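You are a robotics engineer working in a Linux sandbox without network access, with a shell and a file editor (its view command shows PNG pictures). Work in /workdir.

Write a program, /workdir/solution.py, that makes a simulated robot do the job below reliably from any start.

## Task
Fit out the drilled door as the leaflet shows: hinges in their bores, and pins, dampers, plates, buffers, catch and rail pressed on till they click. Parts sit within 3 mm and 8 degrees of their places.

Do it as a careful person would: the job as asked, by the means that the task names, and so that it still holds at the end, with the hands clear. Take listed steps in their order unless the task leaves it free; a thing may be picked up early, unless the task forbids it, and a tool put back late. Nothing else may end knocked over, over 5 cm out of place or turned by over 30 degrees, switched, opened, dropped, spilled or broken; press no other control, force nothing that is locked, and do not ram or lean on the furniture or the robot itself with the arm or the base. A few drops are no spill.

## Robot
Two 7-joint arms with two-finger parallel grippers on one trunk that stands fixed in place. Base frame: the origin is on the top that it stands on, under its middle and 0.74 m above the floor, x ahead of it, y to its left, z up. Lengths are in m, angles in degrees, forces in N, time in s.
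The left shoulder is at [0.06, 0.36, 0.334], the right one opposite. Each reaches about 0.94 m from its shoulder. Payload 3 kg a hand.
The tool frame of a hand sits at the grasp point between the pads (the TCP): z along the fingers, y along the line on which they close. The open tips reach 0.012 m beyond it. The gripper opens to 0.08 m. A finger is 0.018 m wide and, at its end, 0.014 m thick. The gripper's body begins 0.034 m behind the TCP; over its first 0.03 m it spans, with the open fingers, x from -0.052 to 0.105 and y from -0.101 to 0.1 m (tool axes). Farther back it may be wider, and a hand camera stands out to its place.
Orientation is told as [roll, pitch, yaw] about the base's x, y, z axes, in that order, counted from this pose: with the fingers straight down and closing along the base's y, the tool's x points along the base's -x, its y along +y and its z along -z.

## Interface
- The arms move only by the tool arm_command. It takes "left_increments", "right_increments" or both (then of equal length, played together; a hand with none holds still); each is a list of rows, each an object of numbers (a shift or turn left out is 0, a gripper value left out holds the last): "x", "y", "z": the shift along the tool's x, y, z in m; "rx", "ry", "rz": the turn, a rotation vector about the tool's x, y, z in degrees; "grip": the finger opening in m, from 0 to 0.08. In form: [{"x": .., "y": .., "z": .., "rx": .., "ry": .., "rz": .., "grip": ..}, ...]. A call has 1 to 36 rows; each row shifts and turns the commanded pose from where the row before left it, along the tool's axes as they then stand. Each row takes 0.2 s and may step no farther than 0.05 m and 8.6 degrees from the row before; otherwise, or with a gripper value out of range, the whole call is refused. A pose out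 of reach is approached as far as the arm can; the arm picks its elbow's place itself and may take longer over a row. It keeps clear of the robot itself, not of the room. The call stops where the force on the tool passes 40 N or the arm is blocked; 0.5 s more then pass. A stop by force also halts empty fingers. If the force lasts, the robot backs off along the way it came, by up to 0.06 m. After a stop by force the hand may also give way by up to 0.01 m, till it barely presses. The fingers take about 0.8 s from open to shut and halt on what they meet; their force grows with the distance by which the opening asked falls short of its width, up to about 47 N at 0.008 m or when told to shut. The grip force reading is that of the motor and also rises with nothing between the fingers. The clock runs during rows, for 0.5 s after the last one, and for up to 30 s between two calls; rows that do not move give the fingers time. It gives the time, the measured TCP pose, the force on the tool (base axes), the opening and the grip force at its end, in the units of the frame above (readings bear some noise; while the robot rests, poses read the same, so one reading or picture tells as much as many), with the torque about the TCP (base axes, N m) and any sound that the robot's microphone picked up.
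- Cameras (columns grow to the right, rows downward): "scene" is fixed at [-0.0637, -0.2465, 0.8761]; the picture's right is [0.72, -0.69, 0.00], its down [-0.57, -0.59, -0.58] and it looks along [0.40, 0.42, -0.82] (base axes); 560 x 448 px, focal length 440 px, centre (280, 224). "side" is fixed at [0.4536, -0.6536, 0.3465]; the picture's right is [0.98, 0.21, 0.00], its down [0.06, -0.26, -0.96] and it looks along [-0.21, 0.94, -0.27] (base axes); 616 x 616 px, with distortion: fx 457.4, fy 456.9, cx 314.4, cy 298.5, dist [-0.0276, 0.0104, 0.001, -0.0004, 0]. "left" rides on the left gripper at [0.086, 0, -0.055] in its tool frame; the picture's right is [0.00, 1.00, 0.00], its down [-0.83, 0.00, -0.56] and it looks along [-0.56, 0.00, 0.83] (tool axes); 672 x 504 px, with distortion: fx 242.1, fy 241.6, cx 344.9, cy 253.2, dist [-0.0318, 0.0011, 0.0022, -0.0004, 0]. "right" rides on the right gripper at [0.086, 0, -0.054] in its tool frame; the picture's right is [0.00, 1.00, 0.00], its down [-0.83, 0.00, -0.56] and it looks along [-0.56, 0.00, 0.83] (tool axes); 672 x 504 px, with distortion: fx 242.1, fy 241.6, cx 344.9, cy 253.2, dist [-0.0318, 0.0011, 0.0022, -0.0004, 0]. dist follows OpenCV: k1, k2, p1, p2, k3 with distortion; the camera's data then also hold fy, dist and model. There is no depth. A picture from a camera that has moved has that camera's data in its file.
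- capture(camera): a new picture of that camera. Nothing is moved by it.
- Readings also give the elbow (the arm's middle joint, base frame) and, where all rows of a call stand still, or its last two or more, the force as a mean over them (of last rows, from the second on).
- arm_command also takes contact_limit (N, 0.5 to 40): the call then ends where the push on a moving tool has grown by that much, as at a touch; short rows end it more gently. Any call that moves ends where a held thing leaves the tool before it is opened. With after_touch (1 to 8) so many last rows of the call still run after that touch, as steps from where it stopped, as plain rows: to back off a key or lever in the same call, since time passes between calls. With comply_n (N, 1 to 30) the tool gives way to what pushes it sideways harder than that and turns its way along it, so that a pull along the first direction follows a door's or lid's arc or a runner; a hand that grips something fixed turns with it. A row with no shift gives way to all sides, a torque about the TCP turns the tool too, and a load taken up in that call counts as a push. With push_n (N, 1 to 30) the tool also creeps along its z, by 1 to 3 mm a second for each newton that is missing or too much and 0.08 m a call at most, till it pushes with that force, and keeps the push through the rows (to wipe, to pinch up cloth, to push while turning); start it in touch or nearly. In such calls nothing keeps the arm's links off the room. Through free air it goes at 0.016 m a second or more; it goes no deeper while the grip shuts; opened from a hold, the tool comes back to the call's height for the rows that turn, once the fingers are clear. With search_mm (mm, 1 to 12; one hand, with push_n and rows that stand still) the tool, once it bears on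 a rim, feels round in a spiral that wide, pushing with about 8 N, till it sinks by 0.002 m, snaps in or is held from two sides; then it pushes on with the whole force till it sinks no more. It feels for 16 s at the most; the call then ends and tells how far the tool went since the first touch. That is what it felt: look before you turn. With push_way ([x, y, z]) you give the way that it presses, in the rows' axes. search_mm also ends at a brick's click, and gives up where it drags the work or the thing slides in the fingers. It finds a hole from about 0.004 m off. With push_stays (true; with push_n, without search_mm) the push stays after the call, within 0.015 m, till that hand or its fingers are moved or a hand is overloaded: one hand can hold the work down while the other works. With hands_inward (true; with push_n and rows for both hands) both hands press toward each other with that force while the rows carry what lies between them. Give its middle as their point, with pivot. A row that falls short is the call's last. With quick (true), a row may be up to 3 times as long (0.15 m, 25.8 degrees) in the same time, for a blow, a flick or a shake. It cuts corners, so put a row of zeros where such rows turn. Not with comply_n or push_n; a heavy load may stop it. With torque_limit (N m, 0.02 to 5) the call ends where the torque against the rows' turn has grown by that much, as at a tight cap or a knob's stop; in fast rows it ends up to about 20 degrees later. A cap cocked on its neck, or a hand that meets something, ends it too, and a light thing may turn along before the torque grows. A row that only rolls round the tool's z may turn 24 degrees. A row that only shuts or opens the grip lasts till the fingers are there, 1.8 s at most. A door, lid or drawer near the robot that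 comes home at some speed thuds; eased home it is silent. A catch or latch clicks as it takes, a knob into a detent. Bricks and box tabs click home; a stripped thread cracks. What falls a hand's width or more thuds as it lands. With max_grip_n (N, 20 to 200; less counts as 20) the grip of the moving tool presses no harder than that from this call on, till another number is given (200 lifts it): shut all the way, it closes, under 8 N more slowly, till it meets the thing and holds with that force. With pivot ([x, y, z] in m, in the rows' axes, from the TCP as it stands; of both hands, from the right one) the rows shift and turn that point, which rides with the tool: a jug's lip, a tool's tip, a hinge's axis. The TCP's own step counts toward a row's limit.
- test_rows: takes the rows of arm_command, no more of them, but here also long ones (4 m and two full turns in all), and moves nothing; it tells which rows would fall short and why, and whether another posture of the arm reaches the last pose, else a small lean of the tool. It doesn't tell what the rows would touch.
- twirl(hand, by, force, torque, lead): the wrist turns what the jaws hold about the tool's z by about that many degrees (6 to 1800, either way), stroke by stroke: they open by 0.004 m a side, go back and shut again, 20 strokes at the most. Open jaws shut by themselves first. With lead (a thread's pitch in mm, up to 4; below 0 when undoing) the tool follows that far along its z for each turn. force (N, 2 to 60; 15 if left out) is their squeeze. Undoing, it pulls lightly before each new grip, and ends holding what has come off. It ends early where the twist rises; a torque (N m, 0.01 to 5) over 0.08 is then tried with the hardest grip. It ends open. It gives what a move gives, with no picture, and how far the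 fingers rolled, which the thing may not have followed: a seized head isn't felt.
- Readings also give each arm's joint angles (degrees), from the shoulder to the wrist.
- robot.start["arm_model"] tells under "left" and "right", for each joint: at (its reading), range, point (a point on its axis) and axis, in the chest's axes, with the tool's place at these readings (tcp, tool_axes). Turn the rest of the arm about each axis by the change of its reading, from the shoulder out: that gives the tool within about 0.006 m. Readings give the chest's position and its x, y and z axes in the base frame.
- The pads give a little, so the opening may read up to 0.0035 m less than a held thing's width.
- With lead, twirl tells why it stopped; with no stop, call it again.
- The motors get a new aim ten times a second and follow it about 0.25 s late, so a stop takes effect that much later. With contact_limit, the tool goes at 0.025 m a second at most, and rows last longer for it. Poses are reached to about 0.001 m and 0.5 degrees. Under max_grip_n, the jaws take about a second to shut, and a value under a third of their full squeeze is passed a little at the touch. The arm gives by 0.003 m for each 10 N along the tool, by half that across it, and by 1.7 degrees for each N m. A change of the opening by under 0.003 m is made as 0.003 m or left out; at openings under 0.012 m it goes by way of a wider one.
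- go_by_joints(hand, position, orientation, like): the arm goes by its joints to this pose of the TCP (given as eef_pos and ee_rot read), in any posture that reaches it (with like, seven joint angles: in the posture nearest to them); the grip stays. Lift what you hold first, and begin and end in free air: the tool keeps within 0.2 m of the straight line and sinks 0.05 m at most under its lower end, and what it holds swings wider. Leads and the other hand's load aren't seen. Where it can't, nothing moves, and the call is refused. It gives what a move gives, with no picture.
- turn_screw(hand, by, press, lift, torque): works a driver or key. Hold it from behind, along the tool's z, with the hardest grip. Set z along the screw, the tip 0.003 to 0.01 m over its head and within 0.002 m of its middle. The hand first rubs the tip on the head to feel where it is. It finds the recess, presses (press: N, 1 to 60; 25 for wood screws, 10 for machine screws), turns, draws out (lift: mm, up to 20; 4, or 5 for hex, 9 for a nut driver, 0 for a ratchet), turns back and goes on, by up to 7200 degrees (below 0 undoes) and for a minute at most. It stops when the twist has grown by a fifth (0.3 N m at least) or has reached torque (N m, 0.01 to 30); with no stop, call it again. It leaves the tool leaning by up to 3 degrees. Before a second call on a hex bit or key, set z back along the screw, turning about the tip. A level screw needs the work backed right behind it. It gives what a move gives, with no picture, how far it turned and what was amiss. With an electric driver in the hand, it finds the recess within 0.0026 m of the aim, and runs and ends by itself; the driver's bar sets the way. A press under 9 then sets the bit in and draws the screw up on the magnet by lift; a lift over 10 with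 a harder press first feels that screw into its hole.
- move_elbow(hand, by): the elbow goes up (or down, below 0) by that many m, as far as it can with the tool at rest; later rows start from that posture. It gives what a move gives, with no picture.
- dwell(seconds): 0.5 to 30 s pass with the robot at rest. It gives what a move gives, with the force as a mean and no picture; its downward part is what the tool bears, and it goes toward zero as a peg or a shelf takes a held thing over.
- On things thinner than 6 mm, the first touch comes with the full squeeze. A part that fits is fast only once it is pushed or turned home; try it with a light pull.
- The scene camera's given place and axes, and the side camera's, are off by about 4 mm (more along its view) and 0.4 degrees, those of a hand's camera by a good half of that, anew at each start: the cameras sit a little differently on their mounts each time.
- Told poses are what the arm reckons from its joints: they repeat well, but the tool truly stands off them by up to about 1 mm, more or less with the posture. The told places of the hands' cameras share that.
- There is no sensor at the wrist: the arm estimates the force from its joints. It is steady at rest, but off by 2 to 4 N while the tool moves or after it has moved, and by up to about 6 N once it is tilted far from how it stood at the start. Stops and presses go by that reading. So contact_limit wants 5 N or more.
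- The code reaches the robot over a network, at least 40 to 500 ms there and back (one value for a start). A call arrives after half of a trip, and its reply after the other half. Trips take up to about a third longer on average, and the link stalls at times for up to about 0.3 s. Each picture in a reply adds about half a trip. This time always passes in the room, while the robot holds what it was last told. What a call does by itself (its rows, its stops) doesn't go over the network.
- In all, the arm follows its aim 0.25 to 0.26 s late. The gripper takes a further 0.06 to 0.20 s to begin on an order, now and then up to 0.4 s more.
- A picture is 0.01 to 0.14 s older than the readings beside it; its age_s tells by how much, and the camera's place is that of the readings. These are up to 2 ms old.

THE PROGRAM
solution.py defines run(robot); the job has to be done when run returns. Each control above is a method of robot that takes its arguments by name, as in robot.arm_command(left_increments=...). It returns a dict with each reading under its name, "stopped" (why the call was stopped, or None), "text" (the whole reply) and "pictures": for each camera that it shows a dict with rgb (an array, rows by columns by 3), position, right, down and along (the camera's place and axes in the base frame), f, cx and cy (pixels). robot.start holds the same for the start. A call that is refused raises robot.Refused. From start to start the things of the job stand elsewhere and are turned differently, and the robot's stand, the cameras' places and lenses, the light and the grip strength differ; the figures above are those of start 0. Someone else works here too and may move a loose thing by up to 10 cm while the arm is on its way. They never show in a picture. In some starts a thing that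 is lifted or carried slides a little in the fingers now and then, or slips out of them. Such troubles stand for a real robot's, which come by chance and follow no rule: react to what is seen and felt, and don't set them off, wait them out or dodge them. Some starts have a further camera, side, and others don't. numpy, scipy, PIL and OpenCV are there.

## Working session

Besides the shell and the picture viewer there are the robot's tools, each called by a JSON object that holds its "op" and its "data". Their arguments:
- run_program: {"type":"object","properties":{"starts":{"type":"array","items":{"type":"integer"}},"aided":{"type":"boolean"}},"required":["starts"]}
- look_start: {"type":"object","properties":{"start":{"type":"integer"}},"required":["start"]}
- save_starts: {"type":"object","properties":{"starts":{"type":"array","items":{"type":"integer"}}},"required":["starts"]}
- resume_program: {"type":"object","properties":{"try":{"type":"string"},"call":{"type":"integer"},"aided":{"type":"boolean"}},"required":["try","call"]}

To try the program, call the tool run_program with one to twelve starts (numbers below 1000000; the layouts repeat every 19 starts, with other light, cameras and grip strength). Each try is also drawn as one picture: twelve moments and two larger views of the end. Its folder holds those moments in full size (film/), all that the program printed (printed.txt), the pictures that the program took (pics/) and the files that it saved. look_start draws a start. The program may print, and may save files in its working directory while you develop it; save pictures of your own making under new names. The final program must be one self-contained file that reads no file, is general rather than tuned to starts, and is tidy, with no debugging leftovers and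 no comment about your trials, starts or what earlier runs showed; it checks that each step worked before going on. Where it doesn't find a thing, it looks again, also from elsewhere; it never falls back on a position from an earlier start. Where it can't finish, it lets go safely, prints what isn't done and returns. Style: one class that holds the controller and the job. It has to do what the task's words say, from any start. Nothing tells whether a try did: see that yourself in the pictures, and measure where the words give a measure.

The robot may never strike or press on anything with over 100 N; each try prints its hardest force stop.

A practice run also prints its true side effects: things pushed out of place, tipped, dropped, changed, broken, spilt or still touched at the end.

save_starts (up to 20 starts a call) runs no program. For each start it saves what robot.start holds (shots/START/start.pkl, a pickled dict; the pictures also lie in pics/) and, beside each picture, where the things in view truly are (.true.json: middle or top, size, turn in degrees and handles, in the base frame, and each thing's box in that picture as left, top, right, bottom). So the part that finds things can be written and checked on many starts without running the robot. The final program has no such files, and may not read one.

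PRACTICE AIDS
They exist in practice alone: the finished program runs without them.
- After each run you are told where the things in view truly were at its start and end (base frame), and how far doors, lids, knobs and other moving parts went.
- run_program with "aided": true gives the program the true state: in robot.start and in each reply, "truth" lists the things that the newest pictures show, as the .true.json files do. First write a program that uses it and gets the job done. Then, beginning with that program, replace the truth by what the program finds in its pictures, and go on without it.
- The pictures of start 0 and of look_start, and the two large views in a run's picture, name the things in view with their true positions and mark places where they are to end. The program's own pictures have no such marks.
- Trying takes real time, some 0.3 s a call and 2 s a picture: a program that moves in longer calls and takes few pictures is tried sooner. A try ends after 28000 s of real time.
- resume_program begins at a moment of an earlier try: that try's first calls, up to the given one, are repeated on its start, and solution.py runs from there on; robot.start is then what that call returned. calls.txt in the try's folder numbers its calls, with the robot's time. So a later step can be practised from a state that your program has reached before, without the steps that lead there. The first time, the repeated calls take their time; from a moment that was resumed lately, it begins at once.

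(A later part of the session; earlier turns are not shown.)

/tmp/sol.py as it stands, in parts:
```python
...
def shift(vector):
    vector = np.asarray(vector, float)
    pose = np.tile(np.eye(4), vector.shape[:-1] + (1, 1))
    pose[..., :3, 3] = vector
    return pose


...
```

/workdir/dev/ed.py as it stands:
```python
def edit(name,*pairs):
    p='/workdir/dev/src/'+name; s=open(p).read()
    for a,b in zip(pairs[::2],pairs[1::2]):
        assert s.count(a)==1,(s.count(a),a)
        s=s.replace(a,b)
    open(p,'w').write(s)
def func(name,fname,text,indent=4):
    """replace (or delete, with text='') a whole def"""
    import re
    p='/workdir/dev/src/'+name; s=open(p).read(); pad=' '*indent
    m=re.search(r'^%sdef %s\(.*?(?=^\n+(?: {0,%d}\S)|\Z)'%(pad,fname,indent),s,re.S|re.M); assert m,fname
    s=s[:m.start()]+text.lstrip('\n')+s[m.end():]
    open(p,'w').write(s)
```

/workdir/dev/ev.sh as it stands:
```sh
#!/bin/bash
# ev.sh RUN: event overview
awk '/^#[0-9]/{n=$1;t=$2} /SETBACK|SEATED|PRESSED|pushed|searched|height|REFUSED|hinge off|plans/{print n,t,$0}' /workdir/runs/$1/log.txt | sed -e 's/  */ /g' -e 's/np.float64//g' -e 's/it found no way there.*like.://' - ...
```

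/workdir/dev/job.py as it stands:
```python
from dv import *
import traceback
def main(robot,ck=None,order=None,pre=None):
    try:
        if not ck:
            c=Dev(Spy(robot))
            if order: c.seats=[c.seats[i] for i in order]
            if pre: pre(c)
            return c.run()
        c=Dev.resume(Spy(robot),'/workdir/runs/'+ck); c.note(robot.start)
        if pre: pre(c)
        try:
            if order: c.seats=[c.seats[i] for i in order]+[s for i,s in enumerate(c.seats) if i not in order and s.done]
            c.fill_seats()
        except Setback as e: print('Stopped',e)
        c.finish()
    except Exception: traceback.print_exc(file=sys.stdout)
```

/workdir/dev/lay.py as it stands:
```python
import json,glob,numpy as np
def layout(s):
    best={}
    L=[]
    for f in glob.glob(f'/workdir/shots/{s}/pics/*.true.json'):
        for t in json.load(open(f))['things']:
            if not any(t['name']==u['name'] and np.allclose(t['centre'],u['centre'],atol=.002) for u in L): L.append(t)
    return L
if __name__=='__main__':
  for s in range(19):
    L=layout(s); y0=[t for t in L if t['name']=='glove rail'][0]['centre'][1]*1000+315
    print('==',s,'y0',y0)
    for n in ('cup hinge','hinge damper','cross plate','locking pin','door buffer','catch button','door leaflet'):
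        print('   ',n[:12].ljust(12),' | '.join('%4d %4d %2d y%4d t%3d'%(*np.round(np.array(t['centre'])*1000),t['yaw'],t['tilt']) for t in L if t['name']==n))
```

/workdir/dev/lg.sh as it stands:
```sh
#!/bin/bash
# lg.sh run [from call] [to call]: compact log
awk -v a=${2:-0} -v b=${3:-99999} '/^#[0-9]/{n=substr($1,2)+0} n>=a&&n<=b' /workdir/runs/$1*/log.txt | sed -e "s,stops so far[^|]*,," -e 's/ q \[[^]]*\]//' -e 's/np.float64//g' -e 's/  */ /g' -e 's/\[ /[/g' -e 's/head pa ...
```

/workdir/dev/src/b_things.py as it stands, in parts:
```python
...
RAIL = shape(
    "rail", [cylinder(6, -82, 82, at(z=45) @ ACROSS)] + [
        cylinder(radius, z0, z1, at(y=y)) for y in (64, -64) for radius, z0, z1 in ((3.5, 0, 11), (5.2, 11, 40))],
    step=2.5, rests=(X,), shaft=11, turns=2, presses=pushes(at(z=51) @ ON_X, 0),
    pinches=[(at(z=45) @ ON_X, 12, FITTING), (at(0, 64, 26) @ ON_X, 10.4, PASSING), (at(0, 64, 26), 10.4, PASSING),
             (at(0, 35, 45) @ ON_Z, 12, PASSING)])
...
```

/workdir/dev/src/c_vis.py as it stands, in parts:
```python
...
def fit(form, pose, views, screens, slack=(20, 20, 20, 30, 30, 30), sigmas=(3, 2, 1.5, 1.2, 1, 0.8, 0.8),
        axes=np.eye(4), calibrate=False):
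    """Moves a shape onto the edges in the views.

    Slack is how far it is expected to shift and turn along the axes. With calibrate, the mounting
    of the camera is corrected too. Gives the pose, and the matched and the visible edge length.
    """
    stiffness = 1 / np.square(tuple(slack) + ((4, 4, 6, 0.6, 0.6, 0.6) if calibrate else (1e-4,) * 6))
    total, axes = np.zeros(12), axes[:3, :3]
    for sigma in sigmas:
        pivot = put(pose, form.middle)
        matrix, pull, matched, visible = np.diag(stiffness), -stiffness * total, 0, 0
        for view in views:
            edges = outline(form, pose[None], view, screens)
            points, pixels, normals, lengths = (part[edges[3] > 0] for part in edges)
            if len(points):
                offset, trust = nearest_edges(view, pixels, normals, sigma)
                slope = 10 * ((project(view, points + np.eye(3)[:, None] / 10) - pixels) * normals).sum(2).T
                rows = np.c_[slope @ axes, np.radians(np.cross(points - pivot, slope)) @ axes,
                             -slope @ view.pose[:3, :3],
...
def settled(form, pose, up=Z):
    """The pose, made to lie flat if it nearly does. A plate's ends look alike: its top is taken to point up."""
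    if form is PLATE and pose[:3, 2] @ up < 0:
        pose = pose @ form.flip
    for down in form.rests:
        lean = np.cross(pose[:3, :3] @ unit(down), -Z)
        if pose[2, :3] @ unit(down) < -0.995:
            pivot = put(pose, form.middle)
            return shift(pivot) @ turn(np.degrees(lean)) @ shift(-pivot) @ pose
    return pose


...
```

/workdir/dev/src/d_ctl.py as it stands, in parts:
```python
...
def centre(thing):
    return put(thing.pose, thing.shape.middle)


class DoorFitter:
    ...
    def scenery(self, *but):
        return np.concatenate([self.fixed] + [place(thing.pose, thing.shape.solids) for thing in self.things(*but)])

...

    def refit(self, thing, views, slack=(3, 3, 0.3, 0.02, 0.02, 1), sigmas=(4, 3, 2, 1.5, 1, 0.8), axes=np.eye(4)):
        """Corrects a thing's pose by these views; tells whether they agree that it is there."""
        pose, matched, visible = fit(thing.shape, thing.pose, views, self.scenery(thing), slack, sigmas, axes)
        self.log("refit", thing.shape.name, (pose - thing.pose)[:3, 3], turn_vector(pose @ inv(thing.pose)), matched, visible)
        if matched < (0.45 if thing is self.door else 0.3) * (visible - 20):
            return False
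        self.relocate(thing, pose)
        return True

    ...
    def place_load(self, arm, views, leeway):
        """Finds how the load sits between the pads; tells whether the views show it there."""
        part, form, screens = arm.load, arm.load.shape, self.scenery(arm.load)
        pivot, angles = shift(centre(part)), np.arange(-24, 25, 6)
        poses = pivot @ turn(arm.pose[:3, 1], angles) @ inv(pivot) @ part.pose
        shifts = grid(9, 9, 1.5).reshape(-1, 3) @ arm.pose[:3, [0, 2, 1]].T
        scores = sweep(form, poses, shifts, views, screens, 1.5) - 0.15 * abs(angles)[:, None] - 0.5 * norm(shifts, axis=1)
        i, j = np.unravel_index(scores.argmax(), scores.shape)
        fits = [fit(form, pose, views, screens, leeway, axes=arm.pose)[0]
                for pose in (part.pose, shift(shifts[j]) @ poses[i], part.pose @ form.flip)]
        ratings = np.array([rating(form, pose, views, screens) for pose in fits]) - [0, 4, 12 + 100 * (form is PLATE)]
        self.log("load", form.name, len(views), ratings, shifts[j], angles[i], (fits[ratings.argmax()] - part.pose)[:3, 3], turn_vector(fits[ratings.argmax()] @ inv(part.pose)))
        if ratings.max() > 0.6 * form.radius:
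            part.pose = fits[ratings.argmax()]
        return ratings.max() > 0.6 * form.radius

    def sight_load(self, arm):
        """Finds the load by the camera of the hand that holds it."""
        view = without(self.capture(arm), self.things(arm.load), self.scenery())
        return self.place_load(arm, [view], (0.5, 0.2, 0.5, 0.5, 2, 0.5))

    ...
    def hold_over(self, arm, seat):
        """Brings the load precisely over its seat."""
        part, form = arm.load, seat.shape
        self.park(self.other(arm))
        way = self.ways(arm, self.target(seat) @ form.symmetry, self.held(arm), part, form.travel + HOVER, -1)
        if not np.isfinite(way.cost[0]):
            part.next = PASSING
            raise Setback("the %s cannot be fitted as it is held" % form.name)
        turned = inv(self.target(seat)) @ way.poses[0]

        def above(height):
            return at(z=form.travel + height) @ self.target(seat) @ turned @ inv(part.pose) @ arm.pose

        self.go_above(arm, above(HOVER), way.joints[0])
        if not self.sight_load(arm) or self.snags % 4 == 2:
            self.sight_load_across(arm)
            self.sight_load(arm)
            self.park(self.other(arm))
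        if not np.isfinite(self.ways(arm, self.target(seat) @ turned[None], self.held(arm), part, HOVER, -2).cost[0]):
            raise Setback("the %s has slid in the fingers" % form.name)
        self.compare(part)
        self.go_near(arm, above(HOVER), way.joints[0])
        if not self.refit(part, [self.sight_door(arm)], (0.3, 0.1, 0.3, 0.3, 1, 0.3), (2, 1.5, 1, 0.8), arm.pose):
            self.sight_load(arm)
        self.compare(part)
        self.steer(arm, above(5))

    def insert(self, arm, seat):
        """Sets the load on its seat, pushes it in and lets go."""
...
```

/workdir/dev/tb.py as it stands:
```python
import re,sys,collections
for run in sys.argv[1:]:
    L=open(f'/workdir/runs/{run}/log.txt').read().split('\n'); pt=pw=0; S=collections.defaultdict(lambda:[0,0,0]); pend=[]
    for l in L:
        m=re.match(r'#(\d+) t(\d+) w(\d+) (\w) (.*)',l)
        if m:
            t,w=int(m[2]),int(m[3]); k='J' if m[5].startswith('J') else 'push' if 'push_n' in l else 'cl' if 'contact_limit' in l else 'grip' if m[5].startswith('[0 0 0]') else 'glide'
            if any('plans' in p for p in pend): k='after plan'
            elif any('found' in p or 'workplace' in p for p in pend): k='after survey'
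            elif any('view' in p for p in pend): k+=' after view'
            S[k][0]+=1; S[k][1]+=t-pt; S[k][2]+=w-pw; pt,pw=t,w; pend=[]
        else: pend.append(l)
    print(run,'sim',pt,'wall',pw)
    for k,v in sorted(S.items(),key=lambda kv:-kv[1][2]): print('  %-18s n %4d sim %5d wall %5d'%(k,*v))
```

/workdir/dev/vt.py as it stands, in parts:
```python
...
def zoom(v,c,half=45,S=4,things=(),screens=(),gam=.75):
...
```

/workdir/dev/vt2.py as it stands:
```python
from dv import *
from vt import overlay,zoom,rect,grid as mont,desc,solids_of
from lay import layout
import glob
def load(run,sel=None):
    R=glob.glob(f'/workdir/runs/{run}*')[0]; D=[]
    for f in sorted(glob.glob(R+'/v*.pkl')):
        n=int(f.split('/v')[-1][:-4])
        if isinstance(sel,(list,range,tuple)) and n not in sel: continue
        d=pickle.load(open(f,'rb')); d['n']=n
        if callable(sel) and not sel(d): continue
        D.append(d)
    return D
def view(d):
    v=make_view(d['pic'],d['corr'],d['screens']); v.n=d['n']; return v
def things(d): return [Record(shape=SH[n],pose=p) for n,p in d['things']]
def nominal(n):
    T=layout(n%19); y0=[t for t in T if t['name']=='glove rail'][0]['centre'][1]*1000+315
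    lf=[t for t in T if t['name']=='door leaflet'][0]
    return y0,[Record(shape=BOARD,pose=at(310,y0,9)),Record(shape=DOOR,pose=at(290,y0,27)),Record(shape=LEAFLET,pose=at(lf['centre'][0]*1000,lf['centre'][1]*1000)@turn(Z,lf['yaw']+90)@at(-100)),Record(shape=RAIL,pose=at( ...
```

View /workdir/runs/016_start1/film.png

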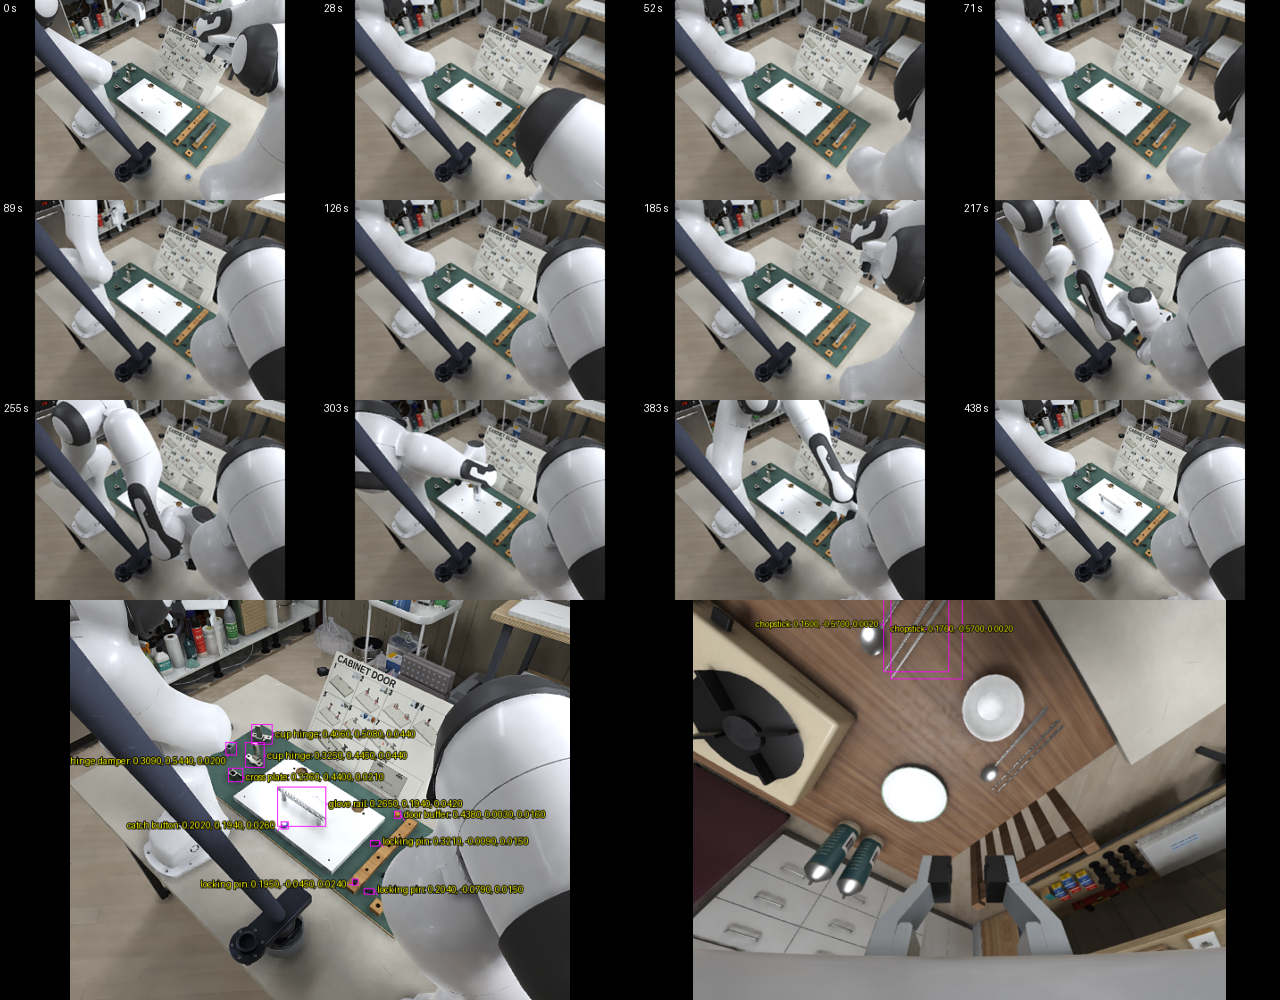

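```bash
cd /workdir/dev; cat > t15.py <<'E'
from vt2 import *
ims=[]
for run,sel in (('016_start4',[32,33,35,36,37]),('016_start1',[43,46,47,48])):
  for d in load(run,sel):
    v=view(d); p=d['load'][1] if d['load'] else [p for n,p in d['things'] if n=='rail'][0]
    im=zoom(v,put(p,RAIL.middle),75,3.2,[(RAIL,p)]); cv2.putText(im,'%d %s'%(d['n'],d['tag'][-18:]),(3,14),0,.5,(0,255,255)); ims.append(im)
mont(ims,3)
E
python3 t15.py; ./lg.sh 016_start4 132 156 | cut -c1-170
```

```text
#132 t328 L J err [-0.5 -0.2 0.8] dq 0 -> [319.1 -270. 107.3] [-1.5 14.8 -0.4] F [-1.9 0.1 1.4] gap 18.5 
#133 t329 L [-3.2 0.4 10. ] x1 -> [320. -269.7 96.6] [-1.4 15.3 -0.4] F [-0.7 -0.8 2.1] gap 18.5 
 view 35 fill_seats/fetch/take/approach
 refit rail [0.3 0.5 -0.2] [-0.1 -0.1 -0.7] 133.25 315.97
#135 t331 L [0.1 0.3 21. ] x2 -> [314.7 -270.2 76.3] [-1.6 14.7 -0.4] F [-0.8 -0.8 1.2] gap 18.5 
#136 t332 L [0.3 0.3 0. ] x1 -> [314.8 -270.2 76.3] [-1.6 14.7 -1.4] F [-0.8 -0.5 0.5] gap 18.5 
#137 t334 L [0.4 0.3 14.1] x8 {cl: 6} -> [310.2 -270. 61.8] [-1.5 15.1 -1.1] F [-2. -0.4 1.2] gap 18.5 
 reached [0.3 0.2 1.1] [-0.1 0.2 0.1]
#138 t335 L [0 0 0] x1 [0.0] -> [310.2 -270.1 62.1] [-1.5 15.1 -1.1] F [-2. -0.5 1.5] gap 10.7 
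#139 t338 L [7.8 -0.8 -29. ] x7 -> [309.8 -269.5 91.8] [-1.5 15.1 -1.1] F [-0.5 -0.9 -0.9] gap 10.7 
 CHECKPOINT 139
#140 t339 L [12.4 -1.2 -46.1] x3 -> [310.5 -270.1 139.5] [-1.4 15.1 -1.1] F [-1.6 -1. -1.4] gap 10.7 
#141 t341 L J err [-0.2 0.2 -0. ] dq 2 -> [295. -121.5 147.4] [5.4 8.7 -45. ] F [-1.6 -0.2 -1. ] gap 10.7 
#142 t343 L J err [-0.3 0.7 0.1] dq 7 -> [246.1 44.6 139.5] [-0.1 15.3 -89.8] F [-0.4 -0.9 -2. ] gap 10.7 
 view 36 fill_seats/insert/hold_over/sight_load
 load rail 1 [94. 68.4 59.6] [0. 0. 0.] -18 [0. -1.9 -0.9] [-0.7 1.3 -0.4]
 TRUTH rail [247. 44. 117.] yaw -90.0 tilt 2 mine-true [-0.3 -0.6 -0.3] my tilt 2 yaw -90
#144 t346 L [-12.9 17.2 48.2] x4 -> [264.5 44.6 89.8] [1.5 15.9 -89.4] F [-2.9 0.6 -1.4] gap 10.7 
 view 37 fill_seats/insert/hold_over/sight_door
 refit door [1.7 0.1 -0.3] [-0. 0. -0.4] 556.49 680.37
 refit rail [-0. -0.3 -0.2] [-0.3 0.2 0.1] 116.15 181.52
 TRUTH rail [265. 44. 68.] yaw -90.0 tilt 4 mine-true [0.8 -0.6 -1.2] my tilt 0 yaw -90
#146 t347 L [-1.6 0.5 9.1] x1 -> [264.5 45.3 80.3] [1.5 15.9 -89.5] F [-2. -0.4 -0.3] gap 10.7 
#147 t348 L [0.3 0.8 -0.3] x1 -> [265.3 45.2 81.1] [1.7 16.4 -89.9] F [-2.5 -0.7 -1.3] gap 10.7 
#148 t350 L [-5.1 -0.7 17.7] x10 {cl: 8} -> [265.1 45.2 74.5] [1.7 16.3 -89.9] F [-0.8 -2. -0.4] gap 10.7 row 6 (left hand): TOUCH
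 height 9.84 of 11
#149 t353 L [0. 0. 0.] x8 {'push_n': 14, 'push_way': [-0.28, -0.03, 0.96]} -> [265.7 45. 73.8] [1.7 16.3 -89.9] F [-2.3 2.8 14.8] gap 10.7 
#150 t355 L [0.7 -0.2 0.2] x8 {'push_n': 14, 'push_way': [-0.28, -0.03, 0.96]} -> [265.3 44.9 73.7] [1.8 16.2 -89.9] F [-0.8 0.9 11.1] gap 10.7 
#151 t361 L [0 0 0] x3 {'push_n': 12, 'search_mm': 4, 'push_way': [-0.28, -0.03, 0.96]} -> [265.1 46.2 62.1] [0.7 16.5 -89.8] F [-2.2 1.1 2.9] gap 10.7 the left tool went
 searched -2.58 [-0.9 0.9]
#152 t363 L [0. 0. 0.] x8 {'push_n': 26, 'push_way': [-0.28, -0.01, 0.96]} -> [265.4 45.9 60.4] [0.7 16.3 -89.9] F [-5.5 9.8 28.2] gap 10.7 heard: snap
 pushed -4.27 [-0.6 0.5] 1
#153 t365 L [0 0 0] x1 [18.2] -> [265.2 46.2 60.3] [0.7 16.2 -89.9] F [-1.8 0.3 -0.9] gap 17.8 
#154 t367 L [0. -0. -35.] x3 -> [264.8 36.2 85.4] [0.7 16.2 -89.9] F [-1.9 0.1 -3. ] gap 17.8 
 view 38 fill_seats/insert/sight_door
 refit door [0.1 0.3 0.1] [-0. 0. -0.1] 542.25 655.52
 TRUTH rail [265. 45. 42.] yaw -90.0 tilt 0 mine-true [1.7 -0.2 -0.3] my tilt 0 yaw -90
 SEATED rail True
 CHECKPOINT 155
#156 t369 L [5.8 0.2 -20.1] x2 -> [264.4 36. 106.5] [0.7 16.2 -89.9] F [-1.1 0.2 -2. ] gap 17.8 
```

View /workdir/pics/a.png

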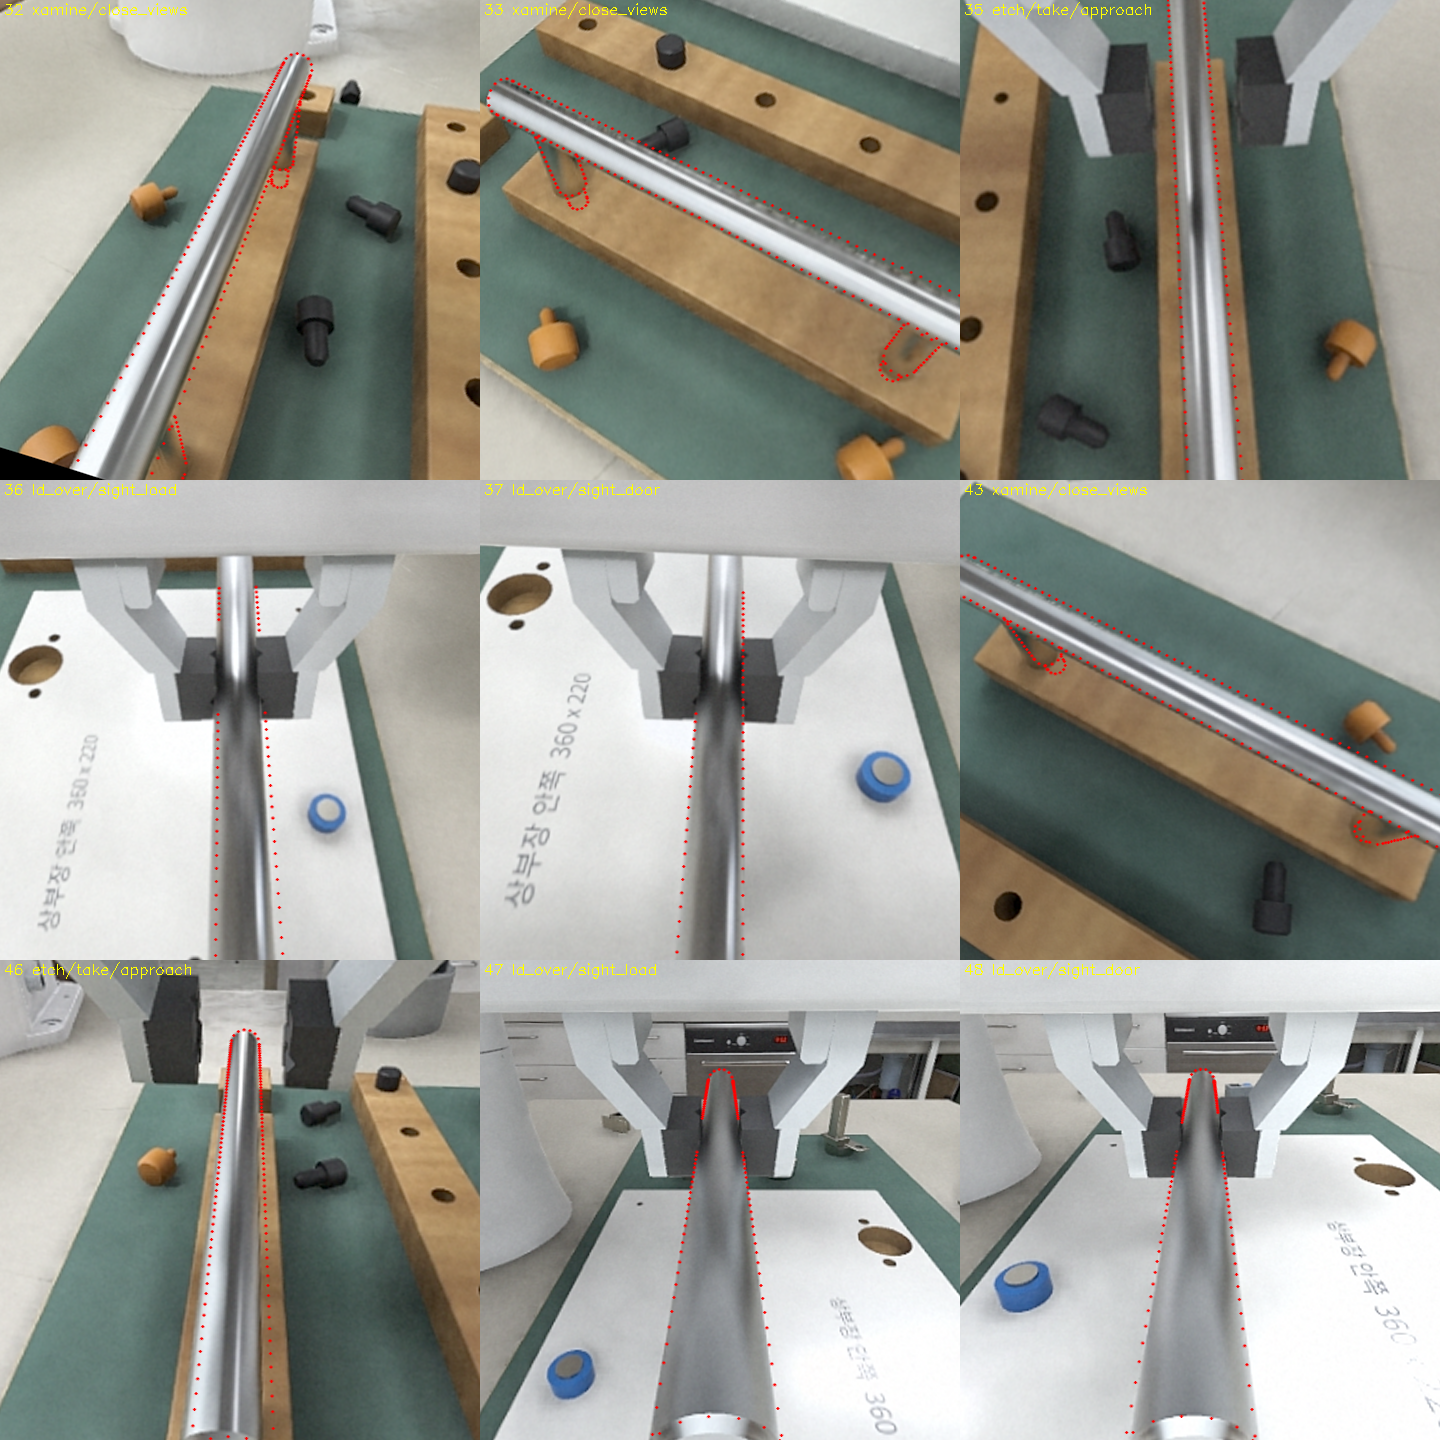

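```bash
cd /workdir/dev; python3 - <<'E'
from ed import *
edit('c_vis.py','''        axes=np.eye(4), calibrate=False):''','''        pinch=None, calibrate=False):''',
'''    Slack is how far it is expected to shift and turn along the axes. With calibrate, the mounting
    of the camera is corrected too. Gives the pose, and the matched and the visible edge length.
''','''    Slack is how far it is expected to shift and turn: in the base's axes, or in those of the tool
    that pinches it. With calibrate, the mounting of the camera is corrected too.
    Gives the pose, and the matched and the visible edge length.
''','''    total, axes = np.zeros(12), axes[:3, :3]
''','''    total, axes = np.zeros(12), np.eye(3) if pinch is None else pinch[:3, :3]
''','''        pivot = put(pose, form.middle)
        matrix''','''        pivot = put(pose, form.middle) if pinch is None else put(pinch, 5 * Z)
        matrix''','''    for down in form.rests:
        lean''','''    for down in -Z, *form.rests:
        lean''')
edit('d_ctl.py','sigmas=(4, 3, 2, 1.5, 1, 0.8), axes=np.eye(4)):','sigmas=(4, 3, 2, 1.5, 1, 0.8), pinch=None):',
'self.scenery(thing), slack, sigmas, axes)','self.scenery(thing), slack, sigmas, pinch)',
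'leeway, axes=arm.pose)','leeway, pinch=arm.pose)',
'pivot, angles = shift(centre(part)), np','pivot, angles = shift(put(arm.pose, 5 * Z)), np',
'if not self.sight_load(arm) or self.snags % 4 == 2:','if form is RAIL or not self.sight_load(arm) or self.snags % 4 == 2:')
E
python3 -c "import dv"; cat > /workdir/solution.py <<'E'
import sys; sys.path.insert(0,'/workdir/dev')
from job import main
def run(robot): main(robot)
E
```

```text
(no output)
```

{"op": "run_program", "data": {"starts": [0,16], "aided": true}}

```text
start 0: the program ran to its end; ended at 2051 s after 1071 calls; force stops 1, the hardest at 42 N; side effects: none; picture: runs/017_start0/film.png
truly, at the start (base frame, m): cup hinge middle [0.205, 0.635, 0.016], turned 27.0 degrees; cup hinge middle [0.325, 0.445, 0.044], turned -90.0 degrees; hinge damper middle [0.451, 0.583, 0.018], turned -39.0 degrees; cross plate middle [0.236, 0.44, 0.021], turned -90.0 degrees; hinge damper middle [0.433, 0.322, 0.02], turned 163.0 degrees; cross plate middle [0.13, 0.549, 0.01], turned 106.0 degrees; locking pin middle [0.231, -0.09, 0.015], turned 60.0 degrees; locking pin middle [0.34, -0.014, 0.015], turned 76.0 degrees; locking pin middle [0.287, -0.045, 0.024], turned -90.0 degrees; locking pin middle [0.295, -0.093, 0.015], turned 136.0 degrees; door buffer middle [0.307, -0.149, 0.016], turned 79.0 degrees; door buffer middle [0.492, -0.085, 0.007], turned -121.0 degrees; catch button middle [0.271, -0.171, 0.02], turned -100.0 degrees; glove rail middle [0.31, -0.12, 0.04], turned 0.0 degrees; door leaflet middle [0.565, 0.195, 0.133], turned -90.0 degrees; green kit board middle [0.31, 0.195, 0.013], turned -90.0 degrees
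truly, at the end (base frame, m): cup hinge middle [0.38, 0.091, 0.05], turned -90.0 degrees; cup hinge middle [0.379, 0.301, 0.05], turned -90.0 degrees; hinge damper middle [0.382, 0.301, 0.048], turned -90.0 degrees; cross plate middle [0.39, 0.301, 0.071], turned -90.0 degrees; hinge damper middle [0.382, 0.091, 0.048], turned -90.0 degrees; cross plate middle [0.391, 0.092, 0.071], turned -90.0 degrees; locking pin middle [0.372, 0.325, 0.028], turned -74.0 degrees; locking pin middle [0.373, 0.067, 0.028], turned 105.0 degrees; locking pin middle [0.372, 0.277, 0.028], turned 96.0 degrees; locking pin middle [0.373, 0.115, 0.028], turned 142.0 degrees; door buffer middle [0.201, 0.351, 0.028], turned 109.0 degrees; door buffer middle [0.201, 0.041, 0.028], turned 158.0 degrees; catch button middle [0.203, 0.196, 0.026], turned 144.0 degrees; glove rail middle [0.266, 0.196, 0.042], turned -90.0 degrees; chopstick middle [0.176, -0.57, 0.002], turned -90.0 degrees; chopstick middle [0.16, -0.57, 0.002], turned -90.0 degrees
The door is fitted out.

start 16: the program ran to its end; ended at 1787 s after 940 calls; force stops 1, the hardest at 40 N; side effects: none; picture: runs/017_start16/film.png
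truly, at the start (base frame, m): cup hinge middle [0.528, 0.485, 0.016], turned -74.0 degrees; cup hinge middle [0.325, 0.345, 0.044], turned -90.0 degrees; hinge damper middle [0.402, 0.337, 0.02], turned -108.0 degrees; cross plate middle [0.236, 0.34, 0.021], turned -90.0 degrees; hinge damper middle [0.203, 0.464, 0.02], turned -97.0 degrees; cross plate middle [0.264, 0.449, 0.021], turned 127.0 degrees; locking pin middle [0.195, -0.145, 0.024], turned -90.0 degrees; locking pin middle [0.332, -0.118, 0.015], turned 6.0 degrees; locking pin middle [0.287, -0.145, 0.024], turned -90.0 degrees; locking pin middle [0.196, -0.184, 0.015], turned 36.0 degrees; door buffer middle [0.21, -0.311, 0.007], turned -51.0 degrees; door buffer middle [0.338, -0.28, 0.016], turned 127.0 degrees; catch button middle [0.127, -0.249, 0.011], turned 18.0 degrees; glove rail middle [0.31, -0.22, 0.04], turned 0.0 degrees; door leaflet middle [0.577, 0.106, 0.133], turned -92.0 degrees
truly, at the end (base frame, m): cup hinge middle [0.379, -0.011, 0.05], turned -90.0 degrees; cup hinge middle [0.379, 0.199, 0.05], turned -90.0 degrees; hinge damper middle [0.381, 0.199, 0.048], turned -90.0 degrees; cross plate middle [0.39, 0.199, 0.071], turned -90.0 degrees; hinge damper middle [0.381, -0.011, 0.048], turned -91.0 degrees; cross plate middle [0.39, -0.011, 0.071], turned -90.0 degrees; locking pin middle [0.372, 0.014, 0.028], turned -159.0 degrees; locking pin middle [0.372, -0.034, 0.028], turned 36.0 degrees; locking pin middle [0.372, 0.224, 0.028], turned -157.0 degrees; locking pin middle [0.372, 0.176, 0.028], turned 126.0 degrees; door buffer middle [0.2, 0.25, 0.028], turned -43.0 degrees; door buffer middle [0.201, -0.06, 0.028], turned -111.0 degrees; catch button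 middle [0.203, 0.095, 0.026], turned 63.0 degrees; glove rail middle [0.266, 0.095, 0.042], turned -90.0 degrees; chopstick middle [0.176, -0.67, 0.002], turned -90.0 degrees; chopstick middle [0.16, -0.67, 0.002], turned -90.0 degrees
The door is fitted out.
```

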